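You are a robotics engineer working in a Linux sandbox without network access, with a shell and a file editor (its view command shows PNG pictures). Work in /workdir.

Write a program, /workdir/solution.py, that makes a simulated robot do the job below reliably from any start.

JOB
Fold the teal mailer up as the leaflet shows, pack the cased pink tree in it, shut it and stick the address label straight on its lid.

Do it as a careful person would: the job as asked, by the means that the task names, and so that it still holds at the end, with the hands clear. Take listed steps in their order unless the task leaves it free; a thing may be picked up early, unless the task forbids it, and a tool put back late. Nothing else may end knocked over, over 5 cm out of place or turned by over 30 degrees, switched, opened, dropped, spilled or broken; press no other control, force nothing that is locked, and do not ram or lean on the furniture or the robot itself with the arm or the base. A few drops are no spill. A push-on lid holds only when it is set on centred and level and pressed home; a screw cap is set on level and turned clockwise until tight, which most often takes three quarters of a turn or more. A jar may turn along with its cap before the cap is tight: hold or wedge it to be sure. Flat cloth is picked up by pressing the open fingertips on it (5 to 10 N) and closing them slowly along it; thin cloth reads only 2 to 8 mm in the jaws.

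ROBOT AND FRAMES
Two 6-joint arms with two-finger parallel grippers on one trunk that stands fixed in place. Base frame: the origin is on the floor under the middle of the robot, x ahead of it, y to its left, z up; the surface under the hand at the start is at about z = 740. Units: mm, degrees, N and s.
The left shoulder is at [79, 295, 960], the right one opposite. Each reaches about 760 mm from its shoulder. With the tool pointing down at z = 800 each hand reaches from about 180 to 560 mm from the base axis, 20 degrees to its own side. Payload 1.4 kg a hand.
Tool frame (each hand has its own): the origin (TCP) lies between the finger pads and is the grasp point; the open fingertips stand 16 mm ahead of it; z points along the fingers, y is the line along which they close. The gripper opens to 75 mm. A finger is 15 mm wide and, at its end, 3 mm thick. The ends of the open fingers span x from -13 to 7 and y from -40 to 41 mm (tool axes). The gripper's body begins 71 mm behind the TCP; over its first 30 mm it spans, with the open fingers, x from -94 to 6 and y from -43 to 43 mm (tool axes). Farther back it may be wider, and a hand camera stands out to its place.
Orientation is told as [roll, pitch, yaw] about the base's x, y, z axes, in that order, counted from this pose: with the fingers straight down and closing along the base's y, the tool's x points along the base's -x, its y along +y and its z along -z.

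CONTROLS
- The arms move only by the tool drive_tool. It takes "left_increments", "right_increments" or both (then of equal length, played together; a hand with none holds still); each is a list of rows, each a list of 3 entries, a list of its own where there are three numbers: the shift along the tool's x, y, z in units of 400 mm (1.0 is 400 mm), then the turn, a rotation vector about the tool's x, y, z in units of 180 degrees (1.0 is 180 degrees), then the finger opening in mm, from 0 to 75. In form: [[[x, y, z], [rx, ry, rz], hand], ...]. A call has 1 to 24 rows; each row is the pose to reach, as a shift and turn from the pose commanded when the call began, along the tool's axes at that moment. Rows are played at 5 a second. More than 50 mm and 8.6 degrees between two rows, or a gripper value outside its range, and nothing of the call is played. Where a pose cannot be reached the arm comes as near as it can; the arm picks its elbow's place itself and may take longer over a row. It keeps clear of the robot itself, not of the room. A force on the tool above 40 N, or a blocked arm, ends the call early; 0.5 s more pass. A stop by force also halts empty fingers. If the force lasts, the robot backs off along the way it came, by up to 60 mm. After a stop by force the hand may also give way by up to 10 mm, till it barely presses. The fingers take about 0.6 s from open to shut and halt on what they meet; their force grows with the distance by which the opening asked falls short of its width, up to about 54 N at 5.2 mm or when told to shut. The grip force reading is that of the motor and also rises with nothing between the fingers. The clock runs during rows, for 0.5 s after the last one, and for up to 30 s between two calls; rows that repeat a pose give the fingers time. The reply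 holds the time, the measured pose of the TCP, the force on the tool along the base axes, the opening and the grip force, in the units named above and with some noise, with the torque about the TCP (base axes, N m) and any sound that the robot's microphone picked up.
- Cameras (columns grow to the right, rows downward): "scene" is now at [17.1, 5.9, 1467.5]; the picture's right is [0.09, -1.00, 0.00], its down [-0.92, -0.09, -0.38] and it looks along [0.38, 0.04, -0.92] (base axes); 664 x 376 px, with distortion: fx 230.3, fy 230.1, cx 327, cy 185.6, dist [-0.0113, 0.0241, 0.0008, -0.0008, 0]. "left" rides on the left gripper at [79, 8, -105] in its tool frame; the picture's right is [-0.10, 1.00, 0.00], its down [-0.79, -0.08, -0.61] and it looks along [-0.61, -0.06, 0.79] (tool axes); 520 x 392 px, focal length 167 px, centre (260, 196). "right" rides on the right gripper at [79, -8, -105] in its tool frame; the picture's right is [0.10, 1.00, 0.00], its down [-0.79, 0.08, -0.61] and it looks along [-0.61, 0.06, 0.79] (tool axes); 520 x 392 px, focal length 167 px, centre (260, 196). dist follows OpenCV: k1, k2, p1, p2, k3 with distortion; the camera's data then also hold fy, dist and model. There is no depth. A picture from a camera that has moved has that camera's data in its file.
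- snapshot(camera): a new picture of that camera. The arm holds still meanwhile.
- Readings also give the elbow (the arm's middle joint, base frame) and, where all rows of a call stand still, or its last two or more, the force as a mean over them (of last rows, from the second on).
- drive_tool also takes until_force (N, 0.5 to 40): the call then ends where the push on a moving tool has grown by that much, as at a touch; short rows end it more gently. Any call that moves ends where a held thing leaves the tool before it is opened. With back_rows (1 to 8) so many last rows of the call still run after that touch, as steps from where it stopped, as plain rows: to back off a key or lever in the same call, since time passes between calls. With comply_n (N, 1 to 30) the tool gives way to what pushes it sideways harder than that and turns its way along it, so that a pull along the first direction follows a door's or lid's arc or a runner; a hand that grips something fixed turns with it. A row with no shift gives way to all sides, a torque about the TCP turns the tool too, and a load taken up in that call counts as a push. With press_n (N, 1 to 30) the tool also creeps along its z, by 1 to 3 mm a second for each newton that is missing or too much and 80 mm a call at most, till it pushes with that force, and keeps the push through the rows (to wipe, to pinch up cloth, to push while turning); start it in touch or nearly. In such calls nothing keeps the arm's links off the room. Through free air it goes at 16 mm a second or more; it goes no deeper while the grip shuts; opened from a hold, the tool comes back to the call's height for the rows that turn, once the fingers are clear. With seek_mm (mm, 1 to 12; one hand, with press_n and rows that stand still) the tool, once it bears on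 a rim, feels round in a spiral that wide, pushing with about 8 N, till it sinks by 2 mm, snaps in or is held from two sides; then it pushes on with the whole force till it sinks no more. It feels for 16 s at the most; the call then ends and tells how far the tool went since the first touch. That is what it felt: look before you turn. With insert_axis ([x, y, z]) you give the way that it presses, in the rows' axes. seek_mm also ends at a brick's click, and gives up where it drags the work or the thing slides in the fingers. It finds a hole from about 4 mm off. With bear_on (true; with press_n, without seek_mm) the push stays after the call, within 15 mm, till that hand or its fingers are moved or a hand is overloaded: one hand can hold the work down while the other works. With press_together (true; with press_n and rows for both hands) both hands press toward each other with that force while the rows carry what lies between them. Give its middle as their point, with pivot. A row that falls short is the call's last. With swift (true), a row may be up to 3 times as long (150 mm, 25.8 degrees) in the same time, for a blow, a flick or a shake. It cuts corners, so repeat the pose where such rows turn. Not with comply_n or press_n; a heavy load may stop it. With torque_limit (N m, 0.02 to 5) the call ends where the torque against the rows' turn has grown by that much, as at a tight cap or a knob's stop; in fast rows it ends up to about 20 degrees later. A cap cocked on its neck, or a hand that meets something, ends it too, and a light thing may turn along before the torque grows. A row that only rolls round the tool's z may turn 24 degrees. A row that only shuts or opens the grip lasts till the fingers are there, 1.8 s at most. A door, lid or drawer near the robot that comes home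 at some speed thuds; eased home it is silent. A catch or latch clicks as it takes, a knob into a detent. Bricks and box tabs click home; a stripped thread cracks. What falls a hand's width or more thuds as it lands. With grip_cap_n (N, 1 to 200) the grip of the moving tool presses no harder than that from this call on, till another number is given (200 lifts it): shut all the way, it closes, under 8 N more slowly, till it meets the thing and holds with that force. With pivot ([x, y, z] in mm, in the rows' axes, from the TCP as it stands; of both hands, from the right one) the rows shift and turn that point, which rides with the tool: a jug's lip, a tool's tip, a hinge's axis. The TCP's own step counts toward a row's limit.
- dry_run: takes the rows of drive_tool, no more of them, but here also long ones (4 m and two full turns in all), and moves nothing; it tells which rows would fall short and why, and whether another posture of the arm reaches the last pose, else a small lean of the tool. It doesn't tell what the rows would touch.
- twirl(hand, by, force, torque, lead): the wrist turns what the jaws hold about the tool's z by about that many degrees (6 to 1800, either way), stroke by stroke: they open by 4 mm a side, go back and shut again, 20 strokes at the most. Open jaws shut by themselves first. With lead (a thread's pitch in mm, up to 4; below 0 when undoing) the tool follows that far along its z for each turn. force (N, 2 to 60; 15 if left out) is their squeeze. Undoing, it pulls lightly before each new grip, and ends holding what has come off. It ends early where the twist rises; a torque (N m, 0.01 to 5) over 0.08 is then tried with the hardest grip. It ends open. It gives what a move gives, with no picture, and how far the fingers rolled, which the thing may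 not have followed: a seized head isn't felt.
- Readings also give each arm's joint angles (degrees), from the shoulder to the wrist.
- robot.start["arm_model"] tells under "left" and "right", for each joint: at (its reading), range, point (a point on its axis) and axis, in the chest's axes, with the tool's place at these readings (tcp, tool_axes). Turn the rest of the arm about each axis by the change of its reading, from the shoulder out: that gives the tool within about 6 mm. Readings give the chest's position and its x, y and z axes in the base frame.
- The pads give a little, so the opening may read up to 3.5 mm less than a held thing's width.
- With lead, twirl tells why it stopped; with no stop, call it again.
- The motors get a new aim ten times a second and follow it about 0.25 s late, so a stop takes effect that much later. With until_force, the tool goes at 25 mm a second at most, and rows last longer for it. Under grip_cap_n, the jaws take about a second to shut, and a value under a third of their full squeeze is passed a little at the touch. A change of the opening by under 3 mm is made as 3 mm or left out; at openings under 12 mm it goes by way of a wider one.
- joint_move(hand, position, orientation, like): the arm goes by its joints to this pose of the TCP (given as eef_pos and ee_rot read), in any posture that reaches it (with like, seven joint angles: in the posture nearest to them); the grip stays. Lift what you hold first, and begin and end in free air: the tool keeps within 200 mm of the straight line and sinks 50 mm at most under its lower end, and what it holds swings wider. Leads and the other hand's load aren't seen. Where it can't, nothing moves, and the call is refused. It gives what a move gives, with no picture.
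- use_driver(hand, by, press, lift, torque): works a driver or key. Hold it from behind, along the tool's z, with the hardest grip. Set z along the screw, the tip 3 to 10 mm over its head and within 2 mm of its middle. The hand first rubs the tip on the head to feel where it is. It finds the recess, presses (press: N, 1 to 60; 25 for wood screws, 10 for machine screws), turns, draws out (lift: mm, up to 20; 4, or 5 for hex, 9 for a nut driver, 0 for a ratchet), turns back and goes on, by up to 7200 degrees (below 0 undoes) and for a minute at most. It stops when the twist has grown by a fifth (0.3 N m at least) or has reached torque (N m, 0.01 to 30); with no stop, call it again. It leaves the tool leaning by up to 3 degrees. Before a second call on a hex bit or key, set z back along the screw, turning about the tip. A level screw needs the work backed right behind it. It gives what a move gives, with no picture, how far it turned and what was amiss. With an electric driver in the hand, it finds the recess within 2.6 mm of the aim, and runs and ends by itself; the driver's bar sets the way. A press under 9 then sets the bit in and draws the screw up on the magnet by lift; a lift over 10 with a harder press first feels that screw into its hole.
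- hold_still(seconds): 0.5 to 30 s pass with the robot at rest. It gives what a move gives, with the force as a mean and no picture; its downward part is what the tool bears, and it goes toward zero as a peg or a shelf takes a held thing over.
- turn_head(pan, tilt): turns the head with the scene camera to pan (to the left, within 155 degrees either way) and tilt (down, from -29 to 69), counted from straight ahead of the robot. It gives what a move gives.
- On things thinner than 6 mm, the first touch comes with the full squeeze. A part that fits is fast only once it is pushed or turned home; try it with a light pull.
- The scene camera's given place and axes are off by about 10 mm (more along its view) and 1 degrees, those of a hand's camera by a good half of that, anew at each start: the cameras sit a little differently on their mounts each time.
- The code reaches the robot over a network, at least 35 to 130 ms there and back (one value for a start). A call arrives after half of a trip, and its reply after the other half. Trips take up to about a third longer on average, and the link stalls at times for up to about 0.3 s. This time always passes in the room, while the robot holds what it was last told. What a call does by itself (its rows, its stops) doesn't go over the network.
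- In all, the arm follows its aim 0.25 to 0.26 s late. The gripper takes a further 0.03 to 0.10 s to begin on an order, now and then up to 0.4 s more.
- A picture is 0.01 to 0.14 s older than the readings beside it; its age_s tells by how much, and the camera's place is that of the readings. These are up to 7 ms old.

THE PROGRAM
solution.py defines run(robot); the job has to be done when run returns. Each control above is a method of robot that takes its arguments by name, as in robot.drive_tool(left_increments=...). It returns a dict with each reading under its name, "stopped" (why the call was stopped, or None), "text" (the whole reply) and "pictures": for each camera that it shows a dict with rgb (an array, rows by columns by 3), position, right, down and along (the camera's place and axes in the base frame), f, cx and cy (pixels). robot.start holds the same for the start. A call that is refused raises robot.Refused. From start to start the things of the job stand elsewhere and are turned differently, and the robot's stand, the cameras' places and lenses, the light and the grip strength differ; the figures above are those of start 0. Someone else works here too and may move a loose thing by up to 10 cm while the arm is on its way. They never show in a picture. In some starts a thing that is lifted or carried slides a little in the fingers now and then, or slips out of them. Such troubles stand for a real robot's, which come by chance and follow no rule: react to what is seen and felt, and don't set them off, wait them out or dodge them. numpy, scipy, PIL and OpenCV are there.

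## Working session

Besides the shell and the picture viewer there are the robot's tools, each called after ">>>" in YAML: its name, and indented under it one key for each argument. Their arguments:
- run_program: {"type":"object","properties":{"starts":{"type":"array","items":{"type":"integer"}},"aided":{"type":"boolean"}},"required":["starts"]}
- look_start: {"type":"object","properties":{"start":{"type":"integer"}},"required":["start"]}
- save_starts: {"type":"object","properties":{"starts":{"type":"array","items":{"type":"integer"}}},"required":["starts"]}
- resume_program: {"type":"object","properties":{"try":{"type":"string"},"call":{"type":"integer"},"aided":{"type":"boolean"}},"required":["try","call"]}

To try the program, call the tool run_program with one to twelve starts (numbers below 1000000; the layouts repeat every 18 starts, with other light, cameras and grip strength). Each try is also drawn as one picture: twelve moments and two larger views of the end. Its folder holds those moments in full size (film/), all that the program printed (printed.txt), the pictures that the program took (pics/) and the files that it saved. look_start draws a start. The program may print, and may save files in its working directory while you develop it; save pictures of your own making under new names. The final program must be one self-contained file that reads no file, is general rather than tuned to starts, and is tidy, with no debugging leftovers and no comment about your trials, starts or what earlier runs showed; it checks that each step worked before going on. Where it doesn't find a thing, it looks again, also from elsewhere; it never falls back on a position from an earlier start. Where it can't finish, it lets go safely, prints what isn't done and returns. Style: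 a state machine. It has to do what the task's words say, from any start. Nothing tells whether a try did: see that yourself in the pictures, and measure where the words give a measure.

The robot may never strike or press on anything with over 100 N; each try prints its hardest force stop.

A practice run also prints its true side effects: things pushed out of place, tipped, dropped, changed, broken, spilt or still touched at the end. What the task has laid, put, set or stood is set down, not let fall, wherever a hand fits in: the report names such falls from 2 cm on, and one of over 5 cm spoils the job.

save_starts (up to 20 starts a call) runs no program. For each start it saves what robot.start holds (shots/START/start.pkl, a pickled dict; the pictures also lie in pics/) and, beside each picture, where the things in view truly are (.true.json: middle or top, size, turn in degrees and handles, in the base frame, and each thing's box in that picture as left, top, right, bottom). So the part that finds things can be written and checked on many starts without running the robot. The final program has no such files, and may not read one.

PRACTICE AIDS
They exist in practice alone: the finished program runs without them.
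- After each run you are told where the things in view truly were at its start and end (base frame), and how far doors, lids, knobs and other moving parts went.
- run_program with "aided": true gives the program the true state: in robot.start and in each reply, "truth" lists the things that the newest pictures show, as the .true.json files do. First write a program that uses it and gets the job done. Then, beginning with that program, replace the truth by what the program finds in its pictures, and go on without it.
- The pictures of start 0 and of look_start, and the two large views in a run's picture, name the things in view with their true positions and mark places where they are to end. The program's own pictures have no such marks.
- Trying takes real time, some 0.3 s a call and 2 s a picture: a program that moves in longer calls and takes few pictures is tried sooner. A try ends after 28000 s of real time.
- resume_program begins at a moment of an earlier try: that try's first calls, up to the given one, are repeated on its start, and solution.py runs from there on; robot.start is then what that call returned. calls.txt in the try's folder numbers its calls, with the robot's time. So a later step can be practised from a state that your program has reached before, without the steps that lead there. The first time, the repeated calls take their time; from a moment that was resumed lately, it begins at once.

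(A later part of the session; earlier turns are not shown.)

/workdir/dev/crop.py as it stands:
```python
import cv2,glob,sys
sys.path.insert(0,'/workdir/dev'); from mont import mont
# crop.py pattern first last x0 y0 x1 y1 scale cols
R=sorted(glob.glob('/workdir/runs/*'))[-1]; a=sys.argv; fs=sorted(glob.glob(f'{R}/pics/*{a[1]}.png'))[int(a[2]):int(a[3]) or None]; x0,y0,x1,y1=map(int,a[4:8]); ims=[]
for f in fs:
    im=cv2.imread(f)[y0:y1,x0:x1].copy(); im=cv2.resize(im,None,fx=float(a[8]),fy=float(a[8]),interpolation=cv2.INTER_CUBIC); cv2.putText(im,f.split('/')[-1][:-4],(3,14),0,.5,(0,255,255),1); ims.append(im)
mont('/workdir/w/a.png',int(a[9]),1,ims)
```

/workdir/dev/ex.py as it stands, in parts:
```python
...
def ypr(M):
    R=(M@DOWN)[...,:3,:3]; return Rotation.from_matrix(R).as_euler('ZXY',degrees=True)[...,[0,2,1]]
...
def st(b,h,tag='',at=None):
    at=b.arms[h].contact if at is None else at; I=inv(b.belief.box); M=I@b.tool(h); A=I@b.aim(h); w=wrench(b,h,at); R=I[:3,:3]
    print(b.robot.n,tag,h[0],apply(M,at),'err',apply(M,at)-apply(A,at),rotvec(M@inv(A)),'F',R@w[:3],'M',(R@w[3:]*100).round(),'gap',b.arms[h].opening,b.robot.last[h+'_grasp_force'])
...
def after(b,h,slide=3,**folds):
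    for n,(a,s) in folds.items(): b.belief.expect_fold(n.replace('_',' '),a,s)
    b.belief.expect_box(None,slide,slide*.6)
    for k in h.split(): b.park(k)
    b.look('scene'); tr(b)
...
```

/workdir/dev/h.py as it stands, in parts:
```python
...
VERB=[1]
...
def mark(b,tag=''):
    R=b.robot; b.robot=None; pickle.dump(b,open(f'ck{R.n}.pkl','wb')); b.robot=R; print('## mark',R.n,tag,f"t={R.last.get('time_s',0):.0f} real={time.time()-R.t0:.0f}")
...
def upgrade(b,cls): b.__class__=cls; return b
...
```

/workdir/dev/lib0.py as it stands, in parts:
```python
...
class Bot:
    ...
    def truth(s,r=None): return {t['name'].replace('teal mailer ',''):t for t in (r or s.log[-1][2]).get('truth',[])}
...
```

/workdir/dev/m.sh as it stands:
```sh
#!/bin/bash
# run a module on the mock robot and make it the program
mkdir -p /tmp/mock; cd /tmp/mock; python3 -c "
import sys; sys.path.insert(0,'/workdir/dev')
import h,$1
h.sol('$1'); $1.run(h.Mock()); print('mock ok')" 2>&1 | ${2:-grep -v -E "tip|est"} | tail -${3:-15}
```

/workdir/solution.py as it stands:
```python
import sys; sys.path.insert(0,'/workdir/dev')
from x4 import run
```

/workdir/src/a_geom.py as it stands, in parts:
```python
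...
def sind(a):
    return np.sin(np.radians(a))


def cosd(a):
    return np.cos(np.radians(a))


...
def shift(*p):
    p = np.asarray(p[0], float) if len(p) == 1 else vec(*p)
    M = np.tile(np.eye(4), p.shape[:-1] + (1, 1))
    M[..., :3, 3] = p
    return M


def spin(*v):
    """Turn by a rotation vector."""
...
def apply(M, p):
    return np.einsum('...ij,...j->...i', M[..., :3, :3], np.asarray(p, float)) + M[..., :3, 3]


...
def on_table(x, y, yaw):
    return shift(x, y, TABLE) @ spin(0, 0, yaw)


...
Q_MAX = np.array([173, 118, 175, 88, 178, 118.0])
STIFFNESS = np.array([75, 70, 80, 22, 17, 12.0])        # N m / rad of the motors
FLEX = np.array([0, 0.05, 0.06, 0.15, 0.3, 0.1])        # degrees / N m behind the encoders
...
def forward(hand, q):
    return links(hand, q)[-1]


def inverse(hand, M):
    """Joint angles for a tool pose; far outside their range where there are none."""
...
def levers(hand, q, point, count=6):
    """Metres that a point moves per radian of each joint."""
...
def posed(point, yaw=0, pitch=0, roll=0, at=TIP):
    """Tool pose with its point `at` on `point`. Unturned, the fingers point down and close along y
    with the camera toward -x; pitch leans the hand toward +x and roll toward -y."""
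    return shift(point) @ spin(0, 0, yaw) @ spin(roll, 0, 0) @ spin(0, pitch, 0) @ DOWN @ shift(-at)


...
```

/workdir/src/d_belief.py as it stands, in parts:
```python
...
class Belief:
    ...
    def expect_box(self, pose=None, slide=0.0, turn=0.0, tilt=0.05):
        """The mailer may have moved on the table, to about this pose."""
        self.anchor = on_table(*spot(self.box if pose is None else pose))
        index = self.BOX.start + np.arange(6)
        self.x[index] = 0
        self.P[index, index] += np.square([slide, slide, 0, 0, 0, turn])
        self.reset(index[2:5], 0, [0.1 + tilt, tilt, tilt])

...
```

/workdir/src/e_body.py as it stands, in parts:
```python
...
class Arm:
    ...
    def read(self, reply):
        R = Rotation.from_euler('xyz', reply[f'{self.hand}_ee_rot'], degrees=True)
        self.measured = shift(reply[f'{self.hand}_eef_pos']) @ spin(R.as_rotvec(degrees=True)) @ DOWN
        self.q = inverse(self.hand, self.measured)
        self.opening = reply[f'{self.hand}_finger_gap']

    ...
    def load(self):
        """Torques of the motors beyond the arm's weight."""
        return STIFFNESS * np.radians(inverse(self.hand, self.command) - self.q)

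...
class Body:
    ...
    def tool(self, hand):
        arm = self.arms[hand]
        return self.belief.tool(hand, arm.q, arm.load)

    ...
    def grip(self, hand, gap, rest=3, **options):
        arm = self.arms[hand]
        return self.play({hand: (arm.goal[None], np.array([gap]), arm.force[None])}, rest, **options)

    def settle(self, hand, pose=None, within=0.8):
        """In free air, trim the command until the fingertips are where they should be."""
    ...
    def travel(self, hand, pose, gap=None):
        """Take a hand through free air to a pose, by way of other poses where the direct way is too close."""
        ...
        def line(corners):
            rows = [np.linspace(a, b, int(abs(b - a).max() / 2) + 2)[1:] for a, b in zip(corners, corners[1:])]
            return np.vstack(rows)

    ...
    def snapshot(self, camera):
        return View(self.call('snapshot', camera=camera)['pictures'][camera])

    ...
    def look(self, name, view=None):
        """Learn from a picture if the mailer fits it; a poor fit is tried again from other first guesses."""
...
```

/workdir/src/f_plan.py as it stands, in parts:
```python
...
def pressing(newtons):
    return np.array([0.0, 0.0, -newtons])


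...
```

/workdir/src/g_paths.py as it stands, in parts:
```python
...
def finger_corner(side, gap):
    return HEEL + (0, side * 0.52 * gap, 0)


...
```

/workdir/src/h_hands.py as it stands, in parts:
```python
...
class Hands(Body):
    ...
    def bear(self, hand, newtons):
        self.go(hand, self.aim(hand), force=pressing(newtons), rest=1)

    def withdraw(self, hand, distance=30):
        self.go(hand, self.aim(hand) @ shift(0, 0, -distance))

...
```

>>> resume_program:
  try: "035_start8"
  call: 133
  aided: true

```text
start 8: the program crashed; ended at 241 s after 25 calls; force stops 1, the hardest at 46 N; side effects: post box is still touched; picture: runs/040_start8/film.png
truly, at the start (base frame, mm): teal mailer middle [401.0, 14.0, 741.0], turned -96.0 degrees; cased pink tree middle [578.0, 191.0, 760.0], turned 142.0 degrees; teal mailer inside top [405.0, 14.0, 743.0], turned -96.0 degrees; address label middle [566.0, -280.0, 815.0], turned -73.0 degrees; orange carnelian tree middle [371.0, 485.0, 772.0], turned -90.0 degrees; yellow citrine tree middle [406.0, 425.0, 772.0], turned -90.0 degrees; purple amethyst tree middle [451.0, 485.0, 772.0], turned -90.0 degrees; blue sodalite tree middle [486.0, 425.0, 772.0], turned -90.0 degrees; stepped side middle [483.0, 551.0, 850.0], turned -90.0 degrees; stepped side middle [483.0, 599.0, 850.0], turned -90.0 degrees; slotted block middle [484.0, 575.0, 750.0], turned -90.0 degrees; green aventurine tree middle [536.0, 485.0, 772.0], turned -90.0 degrees; new roller middle [531.0, -750.0, 766.0], turned -90.0 degrees; roller cradle middle [531.0, -745.0, 752.0], turned -90.0 degrees; red garnet tree middle [571.0, 425.0, 772.0], turned -90.0 degrees; teal mailer left inner wall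 middle [421.0, 195.0, 741.0], turned to 0.0 degrees (shut 90.0, open 0.0)
truly, at the end (base frame, mm): teal mailer middle [409.0, -65.0, 742.0], turned -66.0 degrees; cased pink tree middle [578.0, 191.0, 760.0], turned 142.0 degrees; teal mailer inside top [413.0, -64.0, 743.0], turned -66.0 degrees; address label middle [566.0, -280.0, 815.0], turned -73.0 degrees; teal mailer front wall middle [329.0, -100.0, 742.0], turned to 1.6 degrees (shut 90.0, open 0.0); teal mailer left front ear middle [285.0, 2.0, 742.0], turned to 0.1 degrees (shut 90.0, open 0.0); teal mailer left outer wall middle [362.0, 43.0, 742.0], turned to 0.0 degrees (shut 90.0, open 0.0); teal mailer left inner wall middle [337.0, 100.0, 752.0], turned to 21.6 degrees (shut 90.0, open 0.0); teal mailer right front ear middle [374.0, -202.0, 742.0], turned to 0.0 degrees (shut 90.0, open 0.0); teal mailer back wall middle [490.0, -30.0, 742.0], turned to -0.0 degrees (shut 90.0, open 0.0); teal mailer left back ear middle [444.0, 71.0, 742.0], turned to 0.1 degrees (shut 90.0, open 0.0); teal mailer right outer wall middle [456.0, -173.0, 742.0], turned to 0.0 degrees (shut 90.0, open 0.0); teal mailer right wall top middle [469.0, -202.0, 742.0], turned to 0.0 degrees (shut 90.0, open 0.0); teal mailer right back ear middle [533.0, -132.0, 742.0], turned to 0.0 degrees (shut 90.0, open 0.0); teal mailer right inner wall middle [481.0, -230.0, 750.0], turned to 17.0 degrees (shut 90.0, open 0.0); teal mailer lid middle [569.0, 5.0, 742.0], turned to 0.0 degrees (shut 90.0, open 0.0)
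truly, parts that move: teal mailer left inner wall turns from 90 (shut) to 0 (open) degrees: 0 at the start, 0 to 21.6 on the way, 21.6 at the end; teal mailer right front ear turns from 90 (shut) to 0 (open) degrees: 0 at the start, 0 to 0 on the way, 0 at the end; teal mailer right inner wall turns from 90 (shut) to 0 (open) degrees: 16.9 at the start, 16.9 to 17 on the way, 17 at the end; teal mailer right wall top turns from 90 (shut) to 0 (open) degrees: 0 at the start, 0 to 0 on the way, 0 at the end; teal mailer front wall turns from 90 (shut) to 0 (open) degrees: 0 at the start, 0 to 15.6 on the way, 1.6 at the end; teal mailer left front ear turns from 90 (shut) to 0 (open) degrees: 0 at the start, 0 to 0.1 on the way, 0.1 at the end; teal mailer left outer wall turns from 90 (shut) to 0 (open) degrees: -0 at the start, -0 to -0 on the way, 0 at the end; teal mailer left wall top turns from 90 (shut) to 0 (open) degrees: 0.1 at the start, 0.1 to 0.1 on the way, 0.1 at the end
22 18 -4 -35 64.4 10.7 | 5.8 61.2 14.5 -3.8 | 12.4 57.8 12.3 -10.4 | 15.6 57.6 10.8 -13.9 | 0.0 49.6 0.0 -18.3
  STOP 158 stopped in row 6 (left hand): the force on the tool passed its limit at 46 N (the readings are from after the stop); the commanded pose is now the measured one
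Traceback (most recent call last):
  File "/workdir/dev/x4.py", line 11, in run
    b.travel(h,P(r0,35,short,73),73); b.look(h); b.go(h,P(r0,6,short,73),rest=1); b.settle(h); b.go(h,P(r0,0,short,73)); b.bear(h,press)
                                                                                                                         ~~~~~~^^^^^^^^^
  File "/workdir/src/h_hands.py", line 36, in bear
    self.go(hand, self.aim(hand), force=pressing(newtons), rest=1)
    ~~~~~~~^^^^^^^^^^^^^^^^^^^^^^^^^^^^^^^^^^^^^^^^^^^^^^^^^^^^^^^
  File "/workdir/src/e_body.py", line 158, in go
    return self.move({hand: Stroke(poses, gap, force, at)}, **options)
           ~~~~~~~~~^^^^^^^^^^^^^^^^^^^^^^^^^^^^^^^^^^^^^^^^^^^^^^^^^^
  File "/workdir/src/e_body.py", line 155, in move
    return self.play({hand: [np.concatenate(p) for p in zip(*parts[hand])] for hand in parts}, rest, **options)
           ~~~~~~~~~^^^^^^^^^^^^^^^^^^^^^^^^^^^^^^^^^^^^^^^^^^^^^^^^^^^^^^^^^^^^^^^^^^^^^^^^^^^^^^^^^^^^^^^^^^^
  File "/workdir/dev/ex.py", line 58, in play
    r=_play(s,tracks,*a,**k)
  File "/workdir/src/e_body.py", line 130, in play
    raise Trouble(f'a move ended early: {reply["stopped"] or "out of reach"}')
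e_body.Trouble: a move ended early: stopped in row 6 (left hand): the force on the tool passed its limit at 46 N (the readings are from after the stop); the commanded pose is now the measured one
```

```bash
cd /workdir; cat > dev/x4.py <<'E'
from ex import *
def ang(b,n='teal mailer front wall'):
    for c in ('left','scene'):
        b.snapshot(c)
        if n in b.robot.fresh: return b.robot.truth[n]['now']
def run(robot):
    b=upgrade(load(robot,'035',133),Hands); VERB[0]=0; B=b.belief; h='left'; a=b.arms[h]
    for press,cap,r0,pitch,short,turn in ((14,10,-4,-35,16,8),(19,16,-4,-35,16,8),(19,16,-4,-22,16,8),(19,22,-4,-22,16,4)):
        def P(roll,z,sh,gap): return B.box@shift(-59+sh,45,CARD+z)@posed((0,0,0),-90,pitch,-roll,finger_corner(1,gap))
        a.contact=finger_corner(1,66)
        b.travel(h,P(r0,35,short,75),75); b.look(h); b.go(h,P(r0,6,short,75),rest=1); b.settle(h); b.go(h,P(r0,0,short,75)); b.bear(h,press)
        L=b.robot.last; st(b,h); R=B.box[:3,:3].T; print(R@L[h+'_ft_force'],100*R@L[h+'_wrist_torque'],a.q,a.goal,inverse(h,a.command))
        b.grip(h,65,rest=1,grip_cap_n=cap); out=[a.opening,b.robot.last[h+'_grasp_force']]
        b.go(h,[P(-1,0,short-2,66),P(7,0,short-4,62),P(15,0,short-7,58),P(23,1,short-9,56),P(30,1,short-9,56)],gap=[61,58,55,52,49],force=pressing(press),turn=turn+.2,rest=1); out+=['|',ang(b),a.opening,b.robot.last[h+'_grasp_force'],round(ypr(inv(B.box)@b.tool(h))[2],1)]
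        b.go(h,shift(0,0,12)@b.tool(h),gap=75,pace=4,grip_cap_n=200); B.expect_box(None,3,1); r=ang(b); print(press,cap,r0,pitch,*out,'rest',r)
        if r and r>5: b.withdraw(h,20); after(b,h,4,front=(14,10)); mark(b); break
E
dev/m.sh x4 | tail -3
```

```text
  MOCK clear left [ -0.5  -2.7  63.1 258. ]
  MOCK clear left [ -0.5  -2.7  63.1 258. ]
143  l [-46.4  41.    6.6] err [ 1.3 -4.1  4.4] [-0.8 -0.3  0. ] F [ -0.2   1.  -16. ] M [-40. -11.  -5.] gap 75.0 0
```

>>> resume_program:
  try: "035_start8"
  call: 133
  aided: true

```text
start 8: the program ran to its end; ended at 273 s after 55 calls; force stops 0; side effects: none; picture: runs/041_start8/film.png
truly, at the start (base frame, mm): teal mailer middle [401.0, 14.0, 741.0], turned -96.0 degrees; cased pink tree middle [578.0, 191.0, 760.0], turned 142.0 degrees; teal mailer inside top [405.0, 14.0, 743.0], turned -96.0 degrees; address label middle [566.0, -280.0, 815.0], turned -73.0 degrees; orange carnelian tree middle [371.0, 485.0, 772.0], turned -90.0 degrees; yellow citrine tree middle [406.0, 425.0, 772.0], turned -90.0 degrees; purple amethyst tree middle [451.0, 485.0, 772.0], turned -90.0 degrees; blue sodalite tree middle [486.0, 425.0, 772.0], turned -90.0 degrees; stepped side middle [483.0, 551.0, 850.0], turned -90.0 degrees; stepped side middle [483.0, 599.0, 850.0], turned -90.0 degrees; slotted block middle [484.0, 575.0, 750.0], turned -90.0 degrees; green aventurine tree middle [536.0, 485.0, 772.0], turned -90.0 degrees; new roller middle [531.0, -750.0, 766.0], turned -90.0 degrees; roller cradle middle [531.0, -745.0, 752.0], turned -90.0 degrees; red garnet tree middle [571.0, 425.0, 772.0], turned -90.0 degrees; teal mailer left inner wall middle [421.0, 195.0, 741.0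], turned to 0.0 degrees (shut 90.0, open 0.0)
truly, at the end (base frame, mm): teal mailer middle [405.0, -70.0, 742.0], turned -66.0 degrees; cased pink tree middle [578.0, 191.0, 760.0], turned 142.0 degrees; teal mailer inside top [408.0, -68.0, 743.0], turned -66.0 degrees; address label middle [566.0, -280.0, 815.0], turned -73.0 degrees; orange carnelian tree middle [371.0, 485.0, 772.0], turned -90.0 degrees; yellow citrine tree middle [406.0, 425.0, 772.0], turned -90.0 degrees; purple amethyst tree middle [451.0, 485.0, 772.0], turned -90.0 degrees; blue sodalite tree middle [486.0, 425.0, 772.0], turned -90.0 degrees; stepped side middle [483.0, 551.0, 850.0], turned -90.0 degrees; stepped side middle [483.0, 599.0, 850.0], turned -90.0 degrees; green aventurine tree middle [536.0, 485.0, 772.0], turned -90.0 degrees; teal mailer right front ear middle [372.0, -206.0, 748.0], turned to 0.0 degrees (shut 90.0, open 0.0); slotted block middle [484.0, 575.0, 750.0], turned -90.0 degrees; red garnet tree middle [571.0, 425.0, 772.0], turned -90.0 degrees; teal mailer right inner wall middle [479.0, -234.0, 750.0], turned to 17.0 degrees (shut 90.0, open 0.0); teal mailer right wall top middle [467.0, -206.0, 742.0], turned to 0.0 degrees (shut 90.0, open 0.0)
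truly, parts that move: teal mailer left inner wall turns from 90 (shut) to 0 (open) degrees: 0 at the start, 0 to 21.6 on the way, 21.6 at the end; teal mailer right front ear turns from 90 (shut) to 0 (open) degrees: 0 at the start, 0 to 0 on the way, 0 at the end; teal mailer right inner wall turns from 90 (shut) to 0 (open) degrees: 16.9 at the start, 16.9 to 17 on the way, 17 at the end; teal mailer right wall top turns from 90 (shut) to 0 (open) degrees: 0 at the start, 0 to 0 on the way, 0 at the end; teal mailer front wall turns from 90 (shut) to 0 (open) degrees: 0 at the start, 0 to 38.9 on the way, 14.2 at the end; teal mailer left front ear turns from 90 (shut) to 0 (open) degrees: 0 at the start, 0 to 0 on the way, 0 at the end; teal mailer left outer wall turns from 90 (shut) to 0 (open) degrees: -0 at the start, -0 to -0 on the way, 0 at the end; teal mailer left wall top turns from 90 (shut) to 0 (open) degrees: 0.1 at the start, 0.1 to 0.1 on the way, 0.1 at the end
143  l [-49.   44.8   5.6] err [-1.3 -0.3  3.4] [-1.2  1.6  1.8] F [  0.7  -8.7 -16.7] M [208. -26.  13.] gap 74.4 0.1
[ 3.5  4.8 23.5] [  5.3  81.8 -33. ] [ 54.9  35.1 120.  -10.3  87.  -11.5] [ 55.2  35.5 119.1  -9.8  87.7 -13.8] [ 55.3  41.  122.   -5.4  86.4 -11.8]
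14 10 -4 -35 66.2 0.1 | 0.0 49.2 0.0 -31.4 rest 0.0
153  l [-49.8  47.    2.3] err [-2.1  1.9  0. ] [-0.9  2.5  1.3] F [ -1.   -7.8 -20.9] M [208. -67.  32.] gap 74.6 0.0
[ 2.4  6.9 27.7] [ -8.   38.6 -21. ] [ 55.   35.5 120.2 -10.3  86.4 -11.1] [ 55.7  35.6 119.   -9.7  88.2 -13.1] [ 55.7  42.9 123.2  -3.8  86.1 -10.8]
19 16 -4 -35 65.6 3.0 | 2.1 48.8 0.0 -32.4 rest 2.1
167  l [-51.2  45.7   3.1] err [-3.5  0.6  0.9] [-0.5  2.4  0.7] F [ -0.9  -4.9 -21.3] M [120. -66.  26.] gap 74.4 0.0
[ 2.   2.1 26. ] [  7.3  40.6 -17. ] [ 56.4  41.3 102.2  14.8  88.9 -11.1] [ 57.   41.4 101.6  14.6  91.2 -12.2] [ 56.9  48.8 105.3  17.6  88.  -10.4]
19 16 -4 -22 66.0 4.8 | 4.3 49.4 0.1 -31.6 rest 4.3
180  l [-51.1  45.3   3.1] err [-3.4  0.2  0.9] [-0.5  2.4  0.4] F [ -1.5  -3.6 -21.3] M [ 86. -80.  27.] gap 74.4 0.0
[ 2.5  2.3 26.6] [  4.6  44.  -17. ] [ 56.7  41.3 102.1  14.8  89.  -10.9] [ 57.3  41.4 101.5  14.6  91.4 -11.7] [ 57.3  48.8 105.5  17.6  88.1 -10. ]
19 22 -4 -22 65.6 0.9 | 38.9 53.0 20.1 -32.6 rest 14.2
188  | Rinner 17/16 | box [405.0, -70.0, 742.0] 24 tilt 0 est [403.1 -77.3  24.2]
## mark 188  t=273 real=60
```

```bash
cd /workdir; cat > dev/t17.py <<'E'
from ex import *
D=[([3.5,4.8,23.5],[5.3,81.8,-33],[54.9,35.1,120,-10.3,87,-11.5],[55.3,41,122,-5.4,86.4,-11.8]),
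([2.4,6.9,27.7],[-8,38.6,-21],[55,35.5,120.2,-10.3,86.4,-11.1],[55.7,42.9,123.2,-3.8,86.1,-10.8]),
([2,2.1,26],[7.3,40.6,-17],[56.4,41.3,102.2,14.8,88.9,-11.1],[56.9,48.8,105.3,17.6,88,-10.4])]
R=spin(0,0,24)[:3,:3]
for F,M,q,c in D:
    q=np.array(q);p=forward('left',q)[:3,3]; L=levers('left',q,p); L2=[levers('left',q,p+1000*e)-L for e in np.eye(3)]; ax=np.stack([L2[1][:,2],L2[2][:,0],L2[0][:,1]],1)
    t=-(L@R@F+ax@R@M/100); d=np.radians(np.array(c)-q)
    with np.printoptions(precision=2): print('tau',t,'mine',STIFFNESS*d,'K',t/d, 'lever',L[:,2])
E
python3 dev/t17.py
```

```text
tau [1.56 8.67 4.24 1.33 0.11 0.03] mine [ 0.52  7.21  2.79  1.88 -0.18 -0.06] K [222.97  84.24 121.33  15.52 -10.57  -5.94] lever [-0.   -0.41 -0.26 -0.1   0.   -0.  ]
tau [ 1.36 10.06  4.45  1.4  -0.12  0.13] mine [ 0.92  9.04  4.19  2.5  -0.09  0.06] K [110.99  77.86  85.02  12.33  22.03  23.94] lever [-0.   -0.41 -0.26 -0.1  -0.   -0.  ]
tau [ 0.85 10.35  5.48  0.71 -0.09  0.16] mine [ 0.65  9.16  4.33  1.08 -0.27  0.15] K [ 97.85  79.07 101.21  14.59   5.98  13.03] lever [-0.   -0.42 -0.24 -0.05  0.   -0.  ]
```

```bash
cd /workdir; cat > dev/t17.py <<'E'
from ex import *
import matplotlib; matplotlib.use('Agg')
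E
python3 -c "import matplotlib" 2>&1; cat > dev/t17.py <<'E'
from ex import *
X=[]
for f in sorted(glob.glob('/workdir/runs/*/log.pkl')):
    for name,k,r,c in pickle.load(open(f,'rb')):
        if 'time_s' not in r or r['stopped'] or 'reach' in r['text'] or name!='drive_tool' or 'press_n' in k: continue
        for h in SIDE:
            rows=k.get(h+'_increments')
            if not rows or len(rows)<2: continue
            x=rows[-1]; C=c[h]@shift(np.array(x[0])*400)@spin(np.array(x[1])*180)
            R=Rotation.from_euler('xyz',r[h+'_ee_rot'],degrees=True); M=shift(r[h+'_eef_pos'])@spin(R.as_rotvec(degrees=True))@DOWN
            q=inverse(h,M); p=M[:3,3]; L=levers(h,q,p); L2=[levers(h,q,p+1000*e)-L for e in np.eye(3)]; ax=np.stack([L2[1][:,2],L2[2][:,0],L2[0][:,1]],1)
            X.append((-(L@r[h+'_ft_force']+ax@r[h+'_wrist_torque']),inverse(h,C)-q))
X=np.array(X); X=X[abs(X[:,1]).max(1)<14]; print(X.shape)
im=np.full((600,1200,3),255,np.uint8)
for j in range(6):
    t,d=X[:,0,j],X[:,1,j]; k=abs(d)>.6
    print(j+1,k.sum(),'K',(t[k]@np.radians(d[k])/(np.radians(d[k])@np.radians(d[k]))).round(1),'range',d.min().round(1),d.max().round(1))
    o=np.array([200+400*(j%3),150+300*(j//3)]); S=max(abs(d).max(),1)
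    for a,b in zip(d,t): cv2.circle(im,tuple((o+(190*a/S,-140*b/(STIFFNESS[j]*np.radians(S))/1.2)).astype(int).tolist()),2,(0,0,0),-1)
    cv2.line(im,tuple((o+(-190,117)).tolist()),tuple((o+(190,-117)).tolist()),(0,0,255))
cv2.imwrite('w/a.png',im)
E
python3 dev/t17.py
```

```text
Traceback (most recent call last):
  File "<string>", line 1, in <module>
    import matplotlib
ModuleNotFoundError: No module named 'matplotlib'
(469, 2, 6)
1 69 K 72.9 range -1.9 1.4
2 173 K 55.3 range -2.0 10.8
3 179 K 70.1 range -2.5 4.9
4 222 K 8.3 range -9.1 7.4
5 185 K 11.1 range -8.5 8.3
6 124 K 10.8 range -2.3 1.9
```

View /workdir/w/a.png

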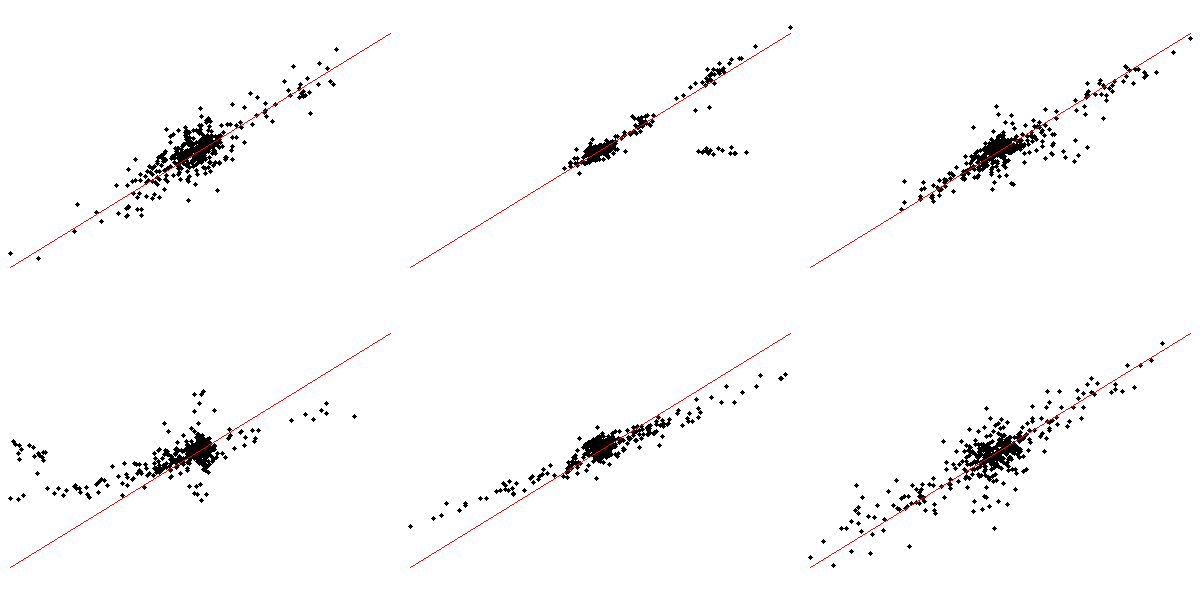

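```bash
cd /workdir; cat >> dev/t17.py <<'E'
ok=~((X[:,1,1]>4)&(X[:,0,1]<2))
for j in range(6):
    t,d=X[ok,0,j],X[ok,1,j]; out=[]
    for lo,hi in ((-20,-5),(-5,-3),(-3,-1.5),(-1.5,-.7),(.7,1.5),(1.5,3),(3,5),(5,20)):
        k=(d>lo)&(d<hi); out.append(f'{np.median(t[k]/np.radians(d[k])):5.1f}({k.sum()})' if k.sum()>2 else '    -    ')
    k=abs(d)>1; A=np.c_[np.radians(d[k]),np.sign(d[k])]; c=least_squares(lambda c:A@c-t[k],[30,0],loss='cauchy',f_scale=.2).x
    print(j+1,*out,c.round(2).tolist())
E
python3 dev/t17.py | tail -6
```

```text
1     -         -         -      95.3(18)  67.7(25)     -         -         -     [66.71, 0.03]
2     -         -      58.0(13)  78.5(36)  46.9(21)  72.3(42)  74.1(3)  75.1(34) [77.89, -0.37]
3     -         -      79.6(38)  76.0(39)  54.7(33)  78.7(25)  76.1(17)     -     [75.82, 0.03]
4  10.7(35)  11.6(33)  13.8(44)  14.3(46)  14.1(13)  10.2(9)     -      11.0(12) [9.37, 0.16]
5  11.3(9)  11.4(14)  12.4(9)  12.3(28)  10.7(20)  10.8(63)  10.4(24)  11.2(9) [11.3, -0.01]
6     -         -      10.0(25)  11.4(60)  11.6(20)  11.7(5)     -         -     [8.48, 0.06]
```

```bash
cd /workdir; sed -i 's/STIFFNESS = np.array(\[75, 70, 80, 22, 17, 12.0\])        # N m/STIFFNESS = np.array([75, 75, 77, 10.5, 10.8, 10.5])     # N m/' src/a_geom.py; grep -n "^STIFF" src/a_geom.py
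python3 - <<'E'
s=open('dev/x4.py').read()
s=s.replace("((14,10,-4,-35,16,8),(19,16,-4,-35,16,8),(19,16,-4,-22,16,8),(19,22,-4,-22,16,4))","((14,12,-2.5,-35,16,3),(19,20,-2.5,-35,16,3),(19,20,-2.5,-22,16,3))")
s=s.replace(",a.q,a.goal,inverse(h,a.command))",")").replace("b.grip(h,65,","b.grip(h,67,").replace("gap=[61,58,55,52,49]","gap=[64,60,56,52,49]")
open('dev/x4.py','w').write(s)
E
dev/m.sh x4 | tail -1
```

```text
102:STIFFNESS = np.array([75, 75, 77, 10.5, 10.8, 10.5])     # N m / rad of the motors
143  l [-46.4  41.    6.7] err [ 1.3 -4.1  4.4] [-0.8 -0.3  0. ] F [ -0.2   0.8 -16.3] M [-41. -14.  -3.] gap 75.0 0
```

>>> resume_program:
  try: "035_start8"
  call: 133
  aided: true

```text
start 8: the program ran to its end; ended at 256 s after 36 calls; force stops 0; side effects: none; picture: runs/042_start8/film.png
truly, at the start (base frame, mm): teal mailer middle [401.0, 14.0, 741.0], turned -96.0 degrees; cased pink tree middle [578.0, 191.0, 760.0], turned 142.0 degrees; teal mailer inside top [405.0, 14.0, 743.0], turned -96.0 degrees; address label middle [566.0, -280.0, 815.0], turned -73.0 degrees; orange carnelian tree middle [371.0, 485.0, 772.0], turned -90.0 degrees; yellow citrine tree middle [406.0, 425.0, 772.0], turned -90.0 degrees; purple amethyst tree middle [451.0, 485.0, 772.0], turned -90.0 degrees; blue sodalite tree middle [486.0, 425.0, 772.0], turned -90.0 degrees; stepped side middle [483.0, 551.0, 850.0], turned -90.0 degrees; stepped side middle [483.0, 599.0, 850.0], turned -90.0 degrees; slotted block middle [484.0, 575.0, 750.0], turned -90.0 degrees; green aventurine tree middle [536.0, 485.0, 772.0], turned -90.0 degrees; new roller middle [531.0, -750.0, 766.0], turned -90.0 degrees; roller cradle middle [531.0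, -745.0, 752.0], turned -90.0 degrees; red garnet tree middle [571.0, 425.0, 772.0], turned -90.0 degrees; teal mailer left inner wall middle [421.0, 195.0, 741.0], turned to 0.0 degrees (shut 90.0, open 0.0)
truly, at the end (base frame, mm): teal mailer middle [405.0, -66.0, 742.0], turned -66.0 degrees; teal mailer inside top [409.0, -64.0, 743.0], turned -66.0 degrees; address label middle [566.0, -280.0, 815.0], turned -73.0 degrees; teal mailer front wall middle [325.0, -102.0, 744.0], turned to 5.0 degrees (shut 90.0, open 0.0); teal mailer left front ear middle [281.0, 0.0, 744.0], turned to 0.0 degrees (shut 90.0, open 0.0); teal mailer left outer wall middle [357.0, 41.0, 742.0], turned to 0.0 degrees (shut 90.0, open 0.0); teal mailer left wall top middle [344.0, 71.0, 742.0], turned to 0.1 degrees (shut 90.0, open 0.0); teal mailer left inner wall middle [332.0, 98.0, 752.0], turned to 21.6 degrees (shut 90.0, open 0.0); teal mailer right front ear middle [371.0, -203.0, 744.0], turned to 0.0 degrees (shut 90.0, open 0.0); teal mailer back wall middle [486.0, -30.0, 742.0], turned to -0.0 degrees (shut 90.0, open 0.0); teal mailer left back ear middle [439.0, 71.0, 742.0], turned to 0.0 degrees (shut 90.0, open 0.0); teal mailer right outer wall middle [453.0, -173.0, 742.0], turned to 0.1 degrees (shut 90.0, open 0.0); teal mailer right wall top middle [466.0, -203.0, 742.0], turned to 0.0 degrees (shut 90.0, open 0.0); teal mailer right back ear middle [529.0, -132.0, 742.0], turned to 0.0 degrees (shut 90.0, open 0.0); teal mailer right inner wall middle [478.0, -231.0, 750.0], turned to 16.9 degrees (shut 90.0, open 0.0); teal mailer lid middle [564.0, 5.0, 742.0], turned to -0.0 degrees (shut 90.0, open 0.0)
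truly, parts that move: teal mailer left inner wall turns from 90 (shut) to 0 (open) degrees: 0 at the start, 0 to 21.6 on the way, 21.6 at the end; teal mailer right front ear turns from 90 (shut) to 0 (open) degrees: 0 at the start, 0 to 0 on the way, 0 at the end; teal mailer right inner wall turns from 90 (shut) to 0 (open) degrees: 16.9 at the start, 16.9 to 16.9 on the way, 16.9 at the end; teal mailer right wall top turns from 90 (shut) to 0 (open) degrees: 0 at the start, 0 to 0 on the way, 0 at the end; teal mailer front wall turns from 90 (shut) to 0 (open) degrees: 0 at the start, 0 to 5 on the way, 5 at the end; teal mailer left front ear turns from 90 (shut) to 0 (open) degrees: 0 at the start, 0 to 0 on the way, 0 at the end; teal mailer left outer wall turns from 90 (shut) to 0 (open) degrees: -0 at the start, -0 to -0 on the way, 0 at the end; teal mailer left wall top turns from 90 (shut) to 0 (open) degrees: 0.1 at the start, 0.1 to 0.1 on the way, 0.1 at the end
139  l [-49.7  45.3   4. ] err [-2.   0.3  1.7] [-0.3  1.  -0. ] F [ -0.6  -2.8 -16.9] M [ 37. -38.  22.] gap 74.8 0.1
[ 1.1  1.7 18.4] [ -3.8   3.8 -11. ]
14 12 -2.5 -35 68.8 3.8 | 0.0 48.8 0.1 -29.4 rest 0.0
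150  l [-51.2  48.5   1.9] err [-3.5  3.4 -0.5] [0.5 1.2 0.5] F [ -0.8  -2.  -21.9] M [ 19. -40.  14.] gap 74.8 0.1
[ 0.4  3.7 24. ] [ -8.5 -26.8 -13. ]
19 20 -2.5 -35 68.2 9.5 | 0.8 49.2 0.1 -30.9 rest 0.8
164  l [-50.4  48.3   2.7] err [-2.7  3.2  0.3] [0.3 1.2 0.3] F [ -0.2  -3.2 -21.3] M [ 73. -25.  13.] gap 74.8 0.1
[ 0.1 -0.2 22.4] [ -1.9 -16.7   2. ]
19 20 -2.5 -22 68.2 6.5 | 4.0 49.6 0.0 -31.6 rest 5.0
```

```bash
cd /workdir; python3 - <<'E'
s=open('dev/x4.py').read()
s=s.replace("((14,12,-2.5,-35,16,3),(19,20,-2.5,-35,16,3),(19,20,-2.5,-22,16,3))","((20,24,-2.5,-35,16,3),(20,24,-2.5,-35,16,3))")
s=s.replace("        b.go(h,[P(-1,","        F=pressing(press)+.42*press*B.box[:3,0]; b.go(h,b.aim(h),gap=64,force=F); st(b,h)\n        b.go(h,[P(-1,").replace("gap=[64,60,56,52,49],force=pressing(press)","gap=[61,58,55,52,49],force=F")
s=s.replace("        b.go(h,shift(0,0,12)","        st(b,h); b.go(h,b.tool(h),force=pressing(8)); b.go(h,shift(0,0,12)")
open('dev/x4.py','w').write(s)
E
dev/m.sh x4 "grep -v MOCK" 3
```

```text
                                                                              ~^^^^^^^^^^^^^^^^^^^
KeyError: 'left_wrist_torque'
143  l [-45.9  39.3   8.5] err [ 1.8 -5.8  6.2] [-1.1 -0.4  0. ] F [ -0.2   1.  -22.8] M [-49. -16.  -4.] gap 75.0 0
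```

>>> resume_program:
  try: "035_start8"
  call: 133
  aided: true

```text
start 8: the program ran to its end; ended at 248 s after 30 calls; force stops 0; side effects: none; picture: runs/043_start8/film.png
truly, at the start (base frame, mm): teal mailer middle [401.0, 14.0, 741.0], turned -96.0 degrees; cased pink tree middle [578.0, 191.0, 760.0], turned 142.0 degrees; teal mailer inside top [405.0, 14.0, 743.0], turned -96.0 degrees; address label middle [566.0, -280.0, 815.0], turned -73.0 degrees; orange carnelian tree middle [371.0, 485.0, 772.0], turned -90.0 degrees; yellow citrine tree middle [406.0, 425.0, 772.0], turned -90.0 degrees; purple amethyst tree middle [451.0, 485.0, 772.0], turned -90.0 degrees; blue sodalite tree middle [486.0, 425.0, 772.0], turned -90.0 degrees; stepped side middle [483.0, 551.0, 850.0], turned -90.0 degrees; stepped side middle [483.0, 599.0, 850.0], turned -90.0 degrees; slotted block middle [484.0, 575.0, 750.0], turned -90.0 degrees; green aventurine tree middle [536.0, 485.0, 772.0], turned -90.0 degrees; new roller middle [531.0, -750.0, 766.0], turned -90.0 degrees; roller cradle middle [531.0, -745.0, 752.0], turned -90.0 degrees; red garnet tree middle [571.0, 425.0, 772.0], turned -90.0 degrees; teal mailer left inner wall middle [421.0, 195.0, 741.0], turned to 0.0 degrees (shut 90.0, open 0.0)
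truly, at the end (base frame, mm): teal mailer middle [417.0, -63.0, 742.0], turned -69.0 degrees; cased pink tree middle [578.0, 191.0, 760.0], turned 142.0 degrees; teal mailer inside top [421.0, -62.0, 743.0], turned -69.0 degrees; address label middle [566.0, -280.0, 815.0], turned -73.0 degrees; teal mailer front wall middle [336.0, -95.0, 743.0], turned to 2.5 degrees (shut 90.0, open 0.0); teal mailer left front ear middle [297.0, 9.0, 743.0], turned to 0.0 degrees (shut 90.0, open 0.0); teal mailer left outer wall middle [375.0, 47.0, 742.0], turned to 0.3 degrees (shut 90.0, open 0.0); teal mailer left wall top middle [363.0, 77.0, 742.0], turned to 0.0 degrees (shut 90.0, open 0.0); teal mailer left inner wall middle [353.0, 105.0, 752.0], turned to 21.5 degrees (shut 90.0, open 0.0); teal mailer right front ear middle [376.0, -198.0, 743.0], turned to 0.0 degrees (shut 90.0, open 0.0); teal mailer back wall middle [500.0, -31.0, 742.0], turned to -0.0 degrees (shut 90.0, open 0.0); teal mailer left back ear middle [458.0, 72.0, 742.0], turned to 0.0 degrees (shut 90.0, open 0.0); teal mailer right outer wall middle [460.0, -173.0, 742.0], turned to 0.1 degrees (shut 90.0, open 0.0); teal mailer right wall top middle [471.0, -203.0, 742.0], turned to 0.2 degrees (shut 90.0, open 0.0); teal mailer right back ear middle [538.0, -135.0, 742.0], turned to 0.0 degrees (shut 90.0, open 0.0); teal mailer right inner wall middle [482.0, -231.0, 751.0], turned to 18.0 degrees (shut 90.0, open 0.0)
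truly, parts that move: teal mailer left inner wall turns from 90 (shut) to 0 (open) degrees: 0 at the start, 0 to 21.6 on the way, 21.5 at the end; teal mailer right front ear turns from 90 (shut) to 0 (open) degrees: 0 at the start, 0 to 0 on the way, 0 at the end; teal mailer right inner wall turns from 90 (shut) to 0 (open) degrees: 16.9 at the start, 16.9 to 18 on the way, 18 at the end; teal mailer right wall top turns from 90 (shut) to 0 (open) degrees: 0 at the start, 0 to 0.2 on the way, 0.2 at the end; teal mailer front wall turns from 90 (shut) to 0 (open) degrees: 0 at the start, 0 to 2.5 on the way, 2.5 at the end; teal mailer left front ear turns from 90 (shut) to 0 (open) degrees: 0 at the start, 0 to 0 on the way, 0 at the end; teal mailer left outer wall turns from 90 (shut) to 0 (open) degrees: -0 at the start, -0 to 0.3 on the way, 0.3 at the end; teal mailer left wall top turns from 90 (shut) to 0 (open) degrees: 0.1 at the start, 0 to 0.1 on the way, 0 at the end
140  l [-51.   49.5   0.2] err [-3.3  4.4 -2.1] [0.8 1.3 0.3] F [ -1.4  -0.5 -22.3] M [-11. -52.  20.] gap 74.8 0.0
[ 0.8  1.9 24.7] [-13.4 -28.  -14. ]
142  l [-47.5  48.1   2.9] err [0.2 3.  0.6] [0.  0.8 0.6] F [  7.   -4.5 -22.9] M [ 86. -48.  37.] gap 65.2 8.6
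144  l [-41.   45.9  -0.2] err [ 6.5  0.9 -1.2] [-0.2  0.2  0.9] F [  6.3  -1.1 -19.5] M [ 43. -40.  -1.] gap 47.2 0.1
20 24 -2.5 -35 68.8 10.8 | 1.2 47.2 0.1 -30.2 rest 1.2
156  l [-51.4  48.3   2.5] err [-3.7  3.3  0.2] [-0.2  1.1 -0.2] F [  1.4  -7.7 -23.4] M [166.   5.  20.] gap 74.8 0.0
[ 1.8 -1.7 22.9] [ -6.   -9.4 -14. ]
158  l [-47.3  48.    2.6] err [0.4 2.9 0.3] [-0.5  0.7  0.1] F [  8.6  -8.1 -22.6] M [188.  -9.  35.] gap 65.6 11.4
160  l [-39.1  45.2  -0.2] err [ 8.4  0.2 -1.2] [ 0.  -0.6  1.2] F [  6.7  -0.3 -19.8] M [ 15. -25.  -4.] gap 47.2 0.0
20 24 -2.5 -35 68.4 10.5 | 2.5 47.2 0.0 -29.4 rest 2.5
```

```bash
cd /workdir; cat > dev/t18.py <<'E'
from ex import *
for run in ('016','017','019','020'):
    L=pickle.load(open(glob.glob(f'/workdir/runs/{run}*/log.pkl')[0],'rb')); h='right'; out=[]
    for n,(name,k,r,c) in enumerate(L):
        rows=k.get(h+'_increments'); T={t['name']:t for t in r.get('truth',[])}
        if not rows or 'teal mailer front wall' not in T or 'teal mailer' not in T or n<{'016':11,'017':11,'019':22,'020':38}[run]: continue
        x=rows[-1]; C=c[h]@shift(np.array(x[0])*400)@spin(np.array(x[1])*180)
        R=Rotation.from_euler('xyz',r[h+'_ee_rot'],degrees=True); M=shift(r[h+'_eef_pos'])@spin(R.as_rotvec(degrees=True))@DOWN
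        q=inverse(h,M); p=apply(M,(6,0,14)); w=1/np.array([.15,.4,.3,.05,.05,.05]); F=np.linalg.lstsq(levers(h,q,p)*w[:,None],STIFFNESS*np.radians(inverse(h,C)-q)*w,rcond=None)[0]
        m=T['teal mailer']; W=on_table(*m['centre'][:2],m['yaw']+90); F=W[:3,:3].T@F; a=T['teal mailer front wall']['now']
        if a>1: out.append(f"{a:.0f}:({F@(sind(a),0,cosd(a)):.1f},{F@(cosd(a),0,-sind(a)):.1f})")
    print(run,*out[:24])
E
python3 dev/t18.py; sed -n 22,30p runs/017*/solution.py | cut -c1-200
```

```text
016 6:(1.9,2.4) 10:(5.4,-0.0) 11:(7.6,-1.6)
017 4:(5.6,3.5) 10:(5.3,2.3) 15:(8.3,-1.2) 21:(7.6,-1.6) 25:(3.5,2.1) 22:(3.7,2.3) 9:(-0.3,-0.1) 9:(-0.9,0.9) 9:(0.4,-0.9) 9:(-1.2,0.9) 9:(2.0,-1.2) 9:(0.0,-0.1) 9:(0.5,-0.6) 9:(1.1,-1.2) 9:(1.7,-1.3)
019 5:(-0.1,1.9) 13:(0.1,2.8) 22:(1.8,2.6) 27:(4.3,0.5) 39:(3.4,2.9) 43:(4.5,1.4) 47:(4.3,3.6) 38:(1.3,10.4) 23:(-1.9,11.1) 48:(4.6,9.0) 71:(5.5,2.1) 76:(3.3,-2.3) 81:(4.1,-0.3) 83:(5.1,2.6) 78:(2.4,0.2) 62:(0.6,2.8) 83:(2.0,0.7) 84:(3.5,0.4) 83:(7.9,4.6) 76:(7.1,0.6) 76:(7.3,0.6) 88:(1.0,-6.0) 84:(0.7,-2.6) 59:(0.3,2.6)
020 45:(0.3,3.8) 74:(2.6,0.5) 83:(4.5,1.9) 63:(0.8,2.8) 53:(0.0,2.5) 48:(2.1,-6.2) 49:(1.0,0.1) 73:(1.5,-1.8) 82:(3.5,1.2) 98:(4.9,1.8) 116:(5.9,1.8) 135:(5.5,0.5) 141:(15.5,2.3) 114:(0.3,-0.7) 82:(-0.2,-2.1) 75:(-0.1,-1.2) 75:(-0.2,-2.6)
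        b.go(right=push('right',Rr(x,z,ro),Wr@f,tip),hold=2,step=6,turn=4); st(tag,tip=tip)
    def edge(th,N,Ft):
        c,s=np.cos(np.radians(th)),np.sin(np.radians(th))
        mv(-59-57.5*c-1,57.5*s-12,[N*c+Ft*s,0,-N*s+Ft*c],tag=f'edge{th}')
    def back(th,r=46,Ft=0):
        c,s=np.cos(np.radians(th)),np.sin(np.radians(th))
        mv(-59-r*c-4*s,r*s-4*c,[Ft*s,0,Ft*c],tag=f'back{th}')
    mv(-135,-12,[0,0,0]); edge(0,8,0)
    for th in (8,16,24,32,42,55): edge(th,8,4)
```

```bash
cd /workdir; sed -i 's#^R=sorted(glob.glob(./workdir/runs/\*.))\[-1\]#import os; R=sorted(glob.glob("/workdir/runs/"+os.environ.get("R","")+"*"))[-1]#' dev/crop.py; R=040 python3 dev/crop.py left 1 5 185 145 255 205 9 2
```

```text
(no output)
```

View /workdir/w/a.png

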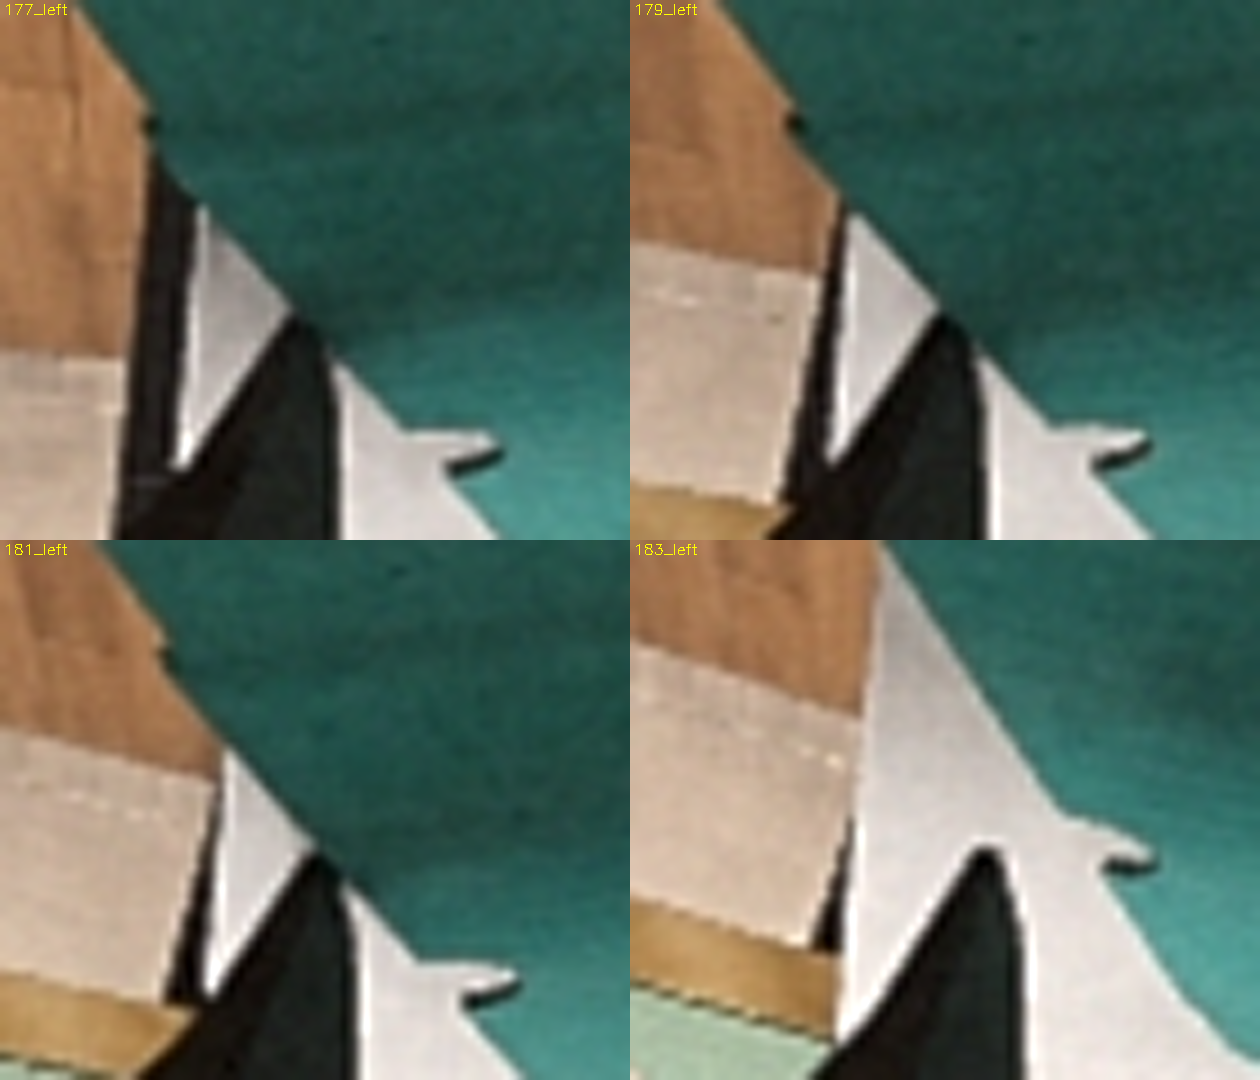

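```bash
cd /workdir; python3 - <<'E'
s=open('dev/x4.py').read()
s=s.replace("((20,24,-2.5,-35,16,3),(20,24,-2.5,-35,16,3))","((15,12,-2.5,-1,16,3),(20,20,-2.5,-1,16,3),(20,20,-2.5,-8,16,3))").replace(".42*press",".2*press")
s=s.replace("L=b.robot.last; st(b,h); R=B.box[:3,:3].T; print(R@L[h+'_ft_force'],100*R@L[h+'_wrist_torque'])","").replace("force=F); st(b,h)","force=F)")
open('dev/x4.py','w').write(s)
E
dev/m.sh x4 "grep -v clear" 3
```

```text
184  l [-48.3  42.6   5.7] err [-0.8 -2.5  4.7] [-0.6  0.3  0.1] F [  6.1  -3.6 -21.5] M [ 97.  53. -37.] gap 49.0 0
20 20 -2.5 -8 67.0 0 | None 49.0 0 -30.3 rest None
mock ok
```

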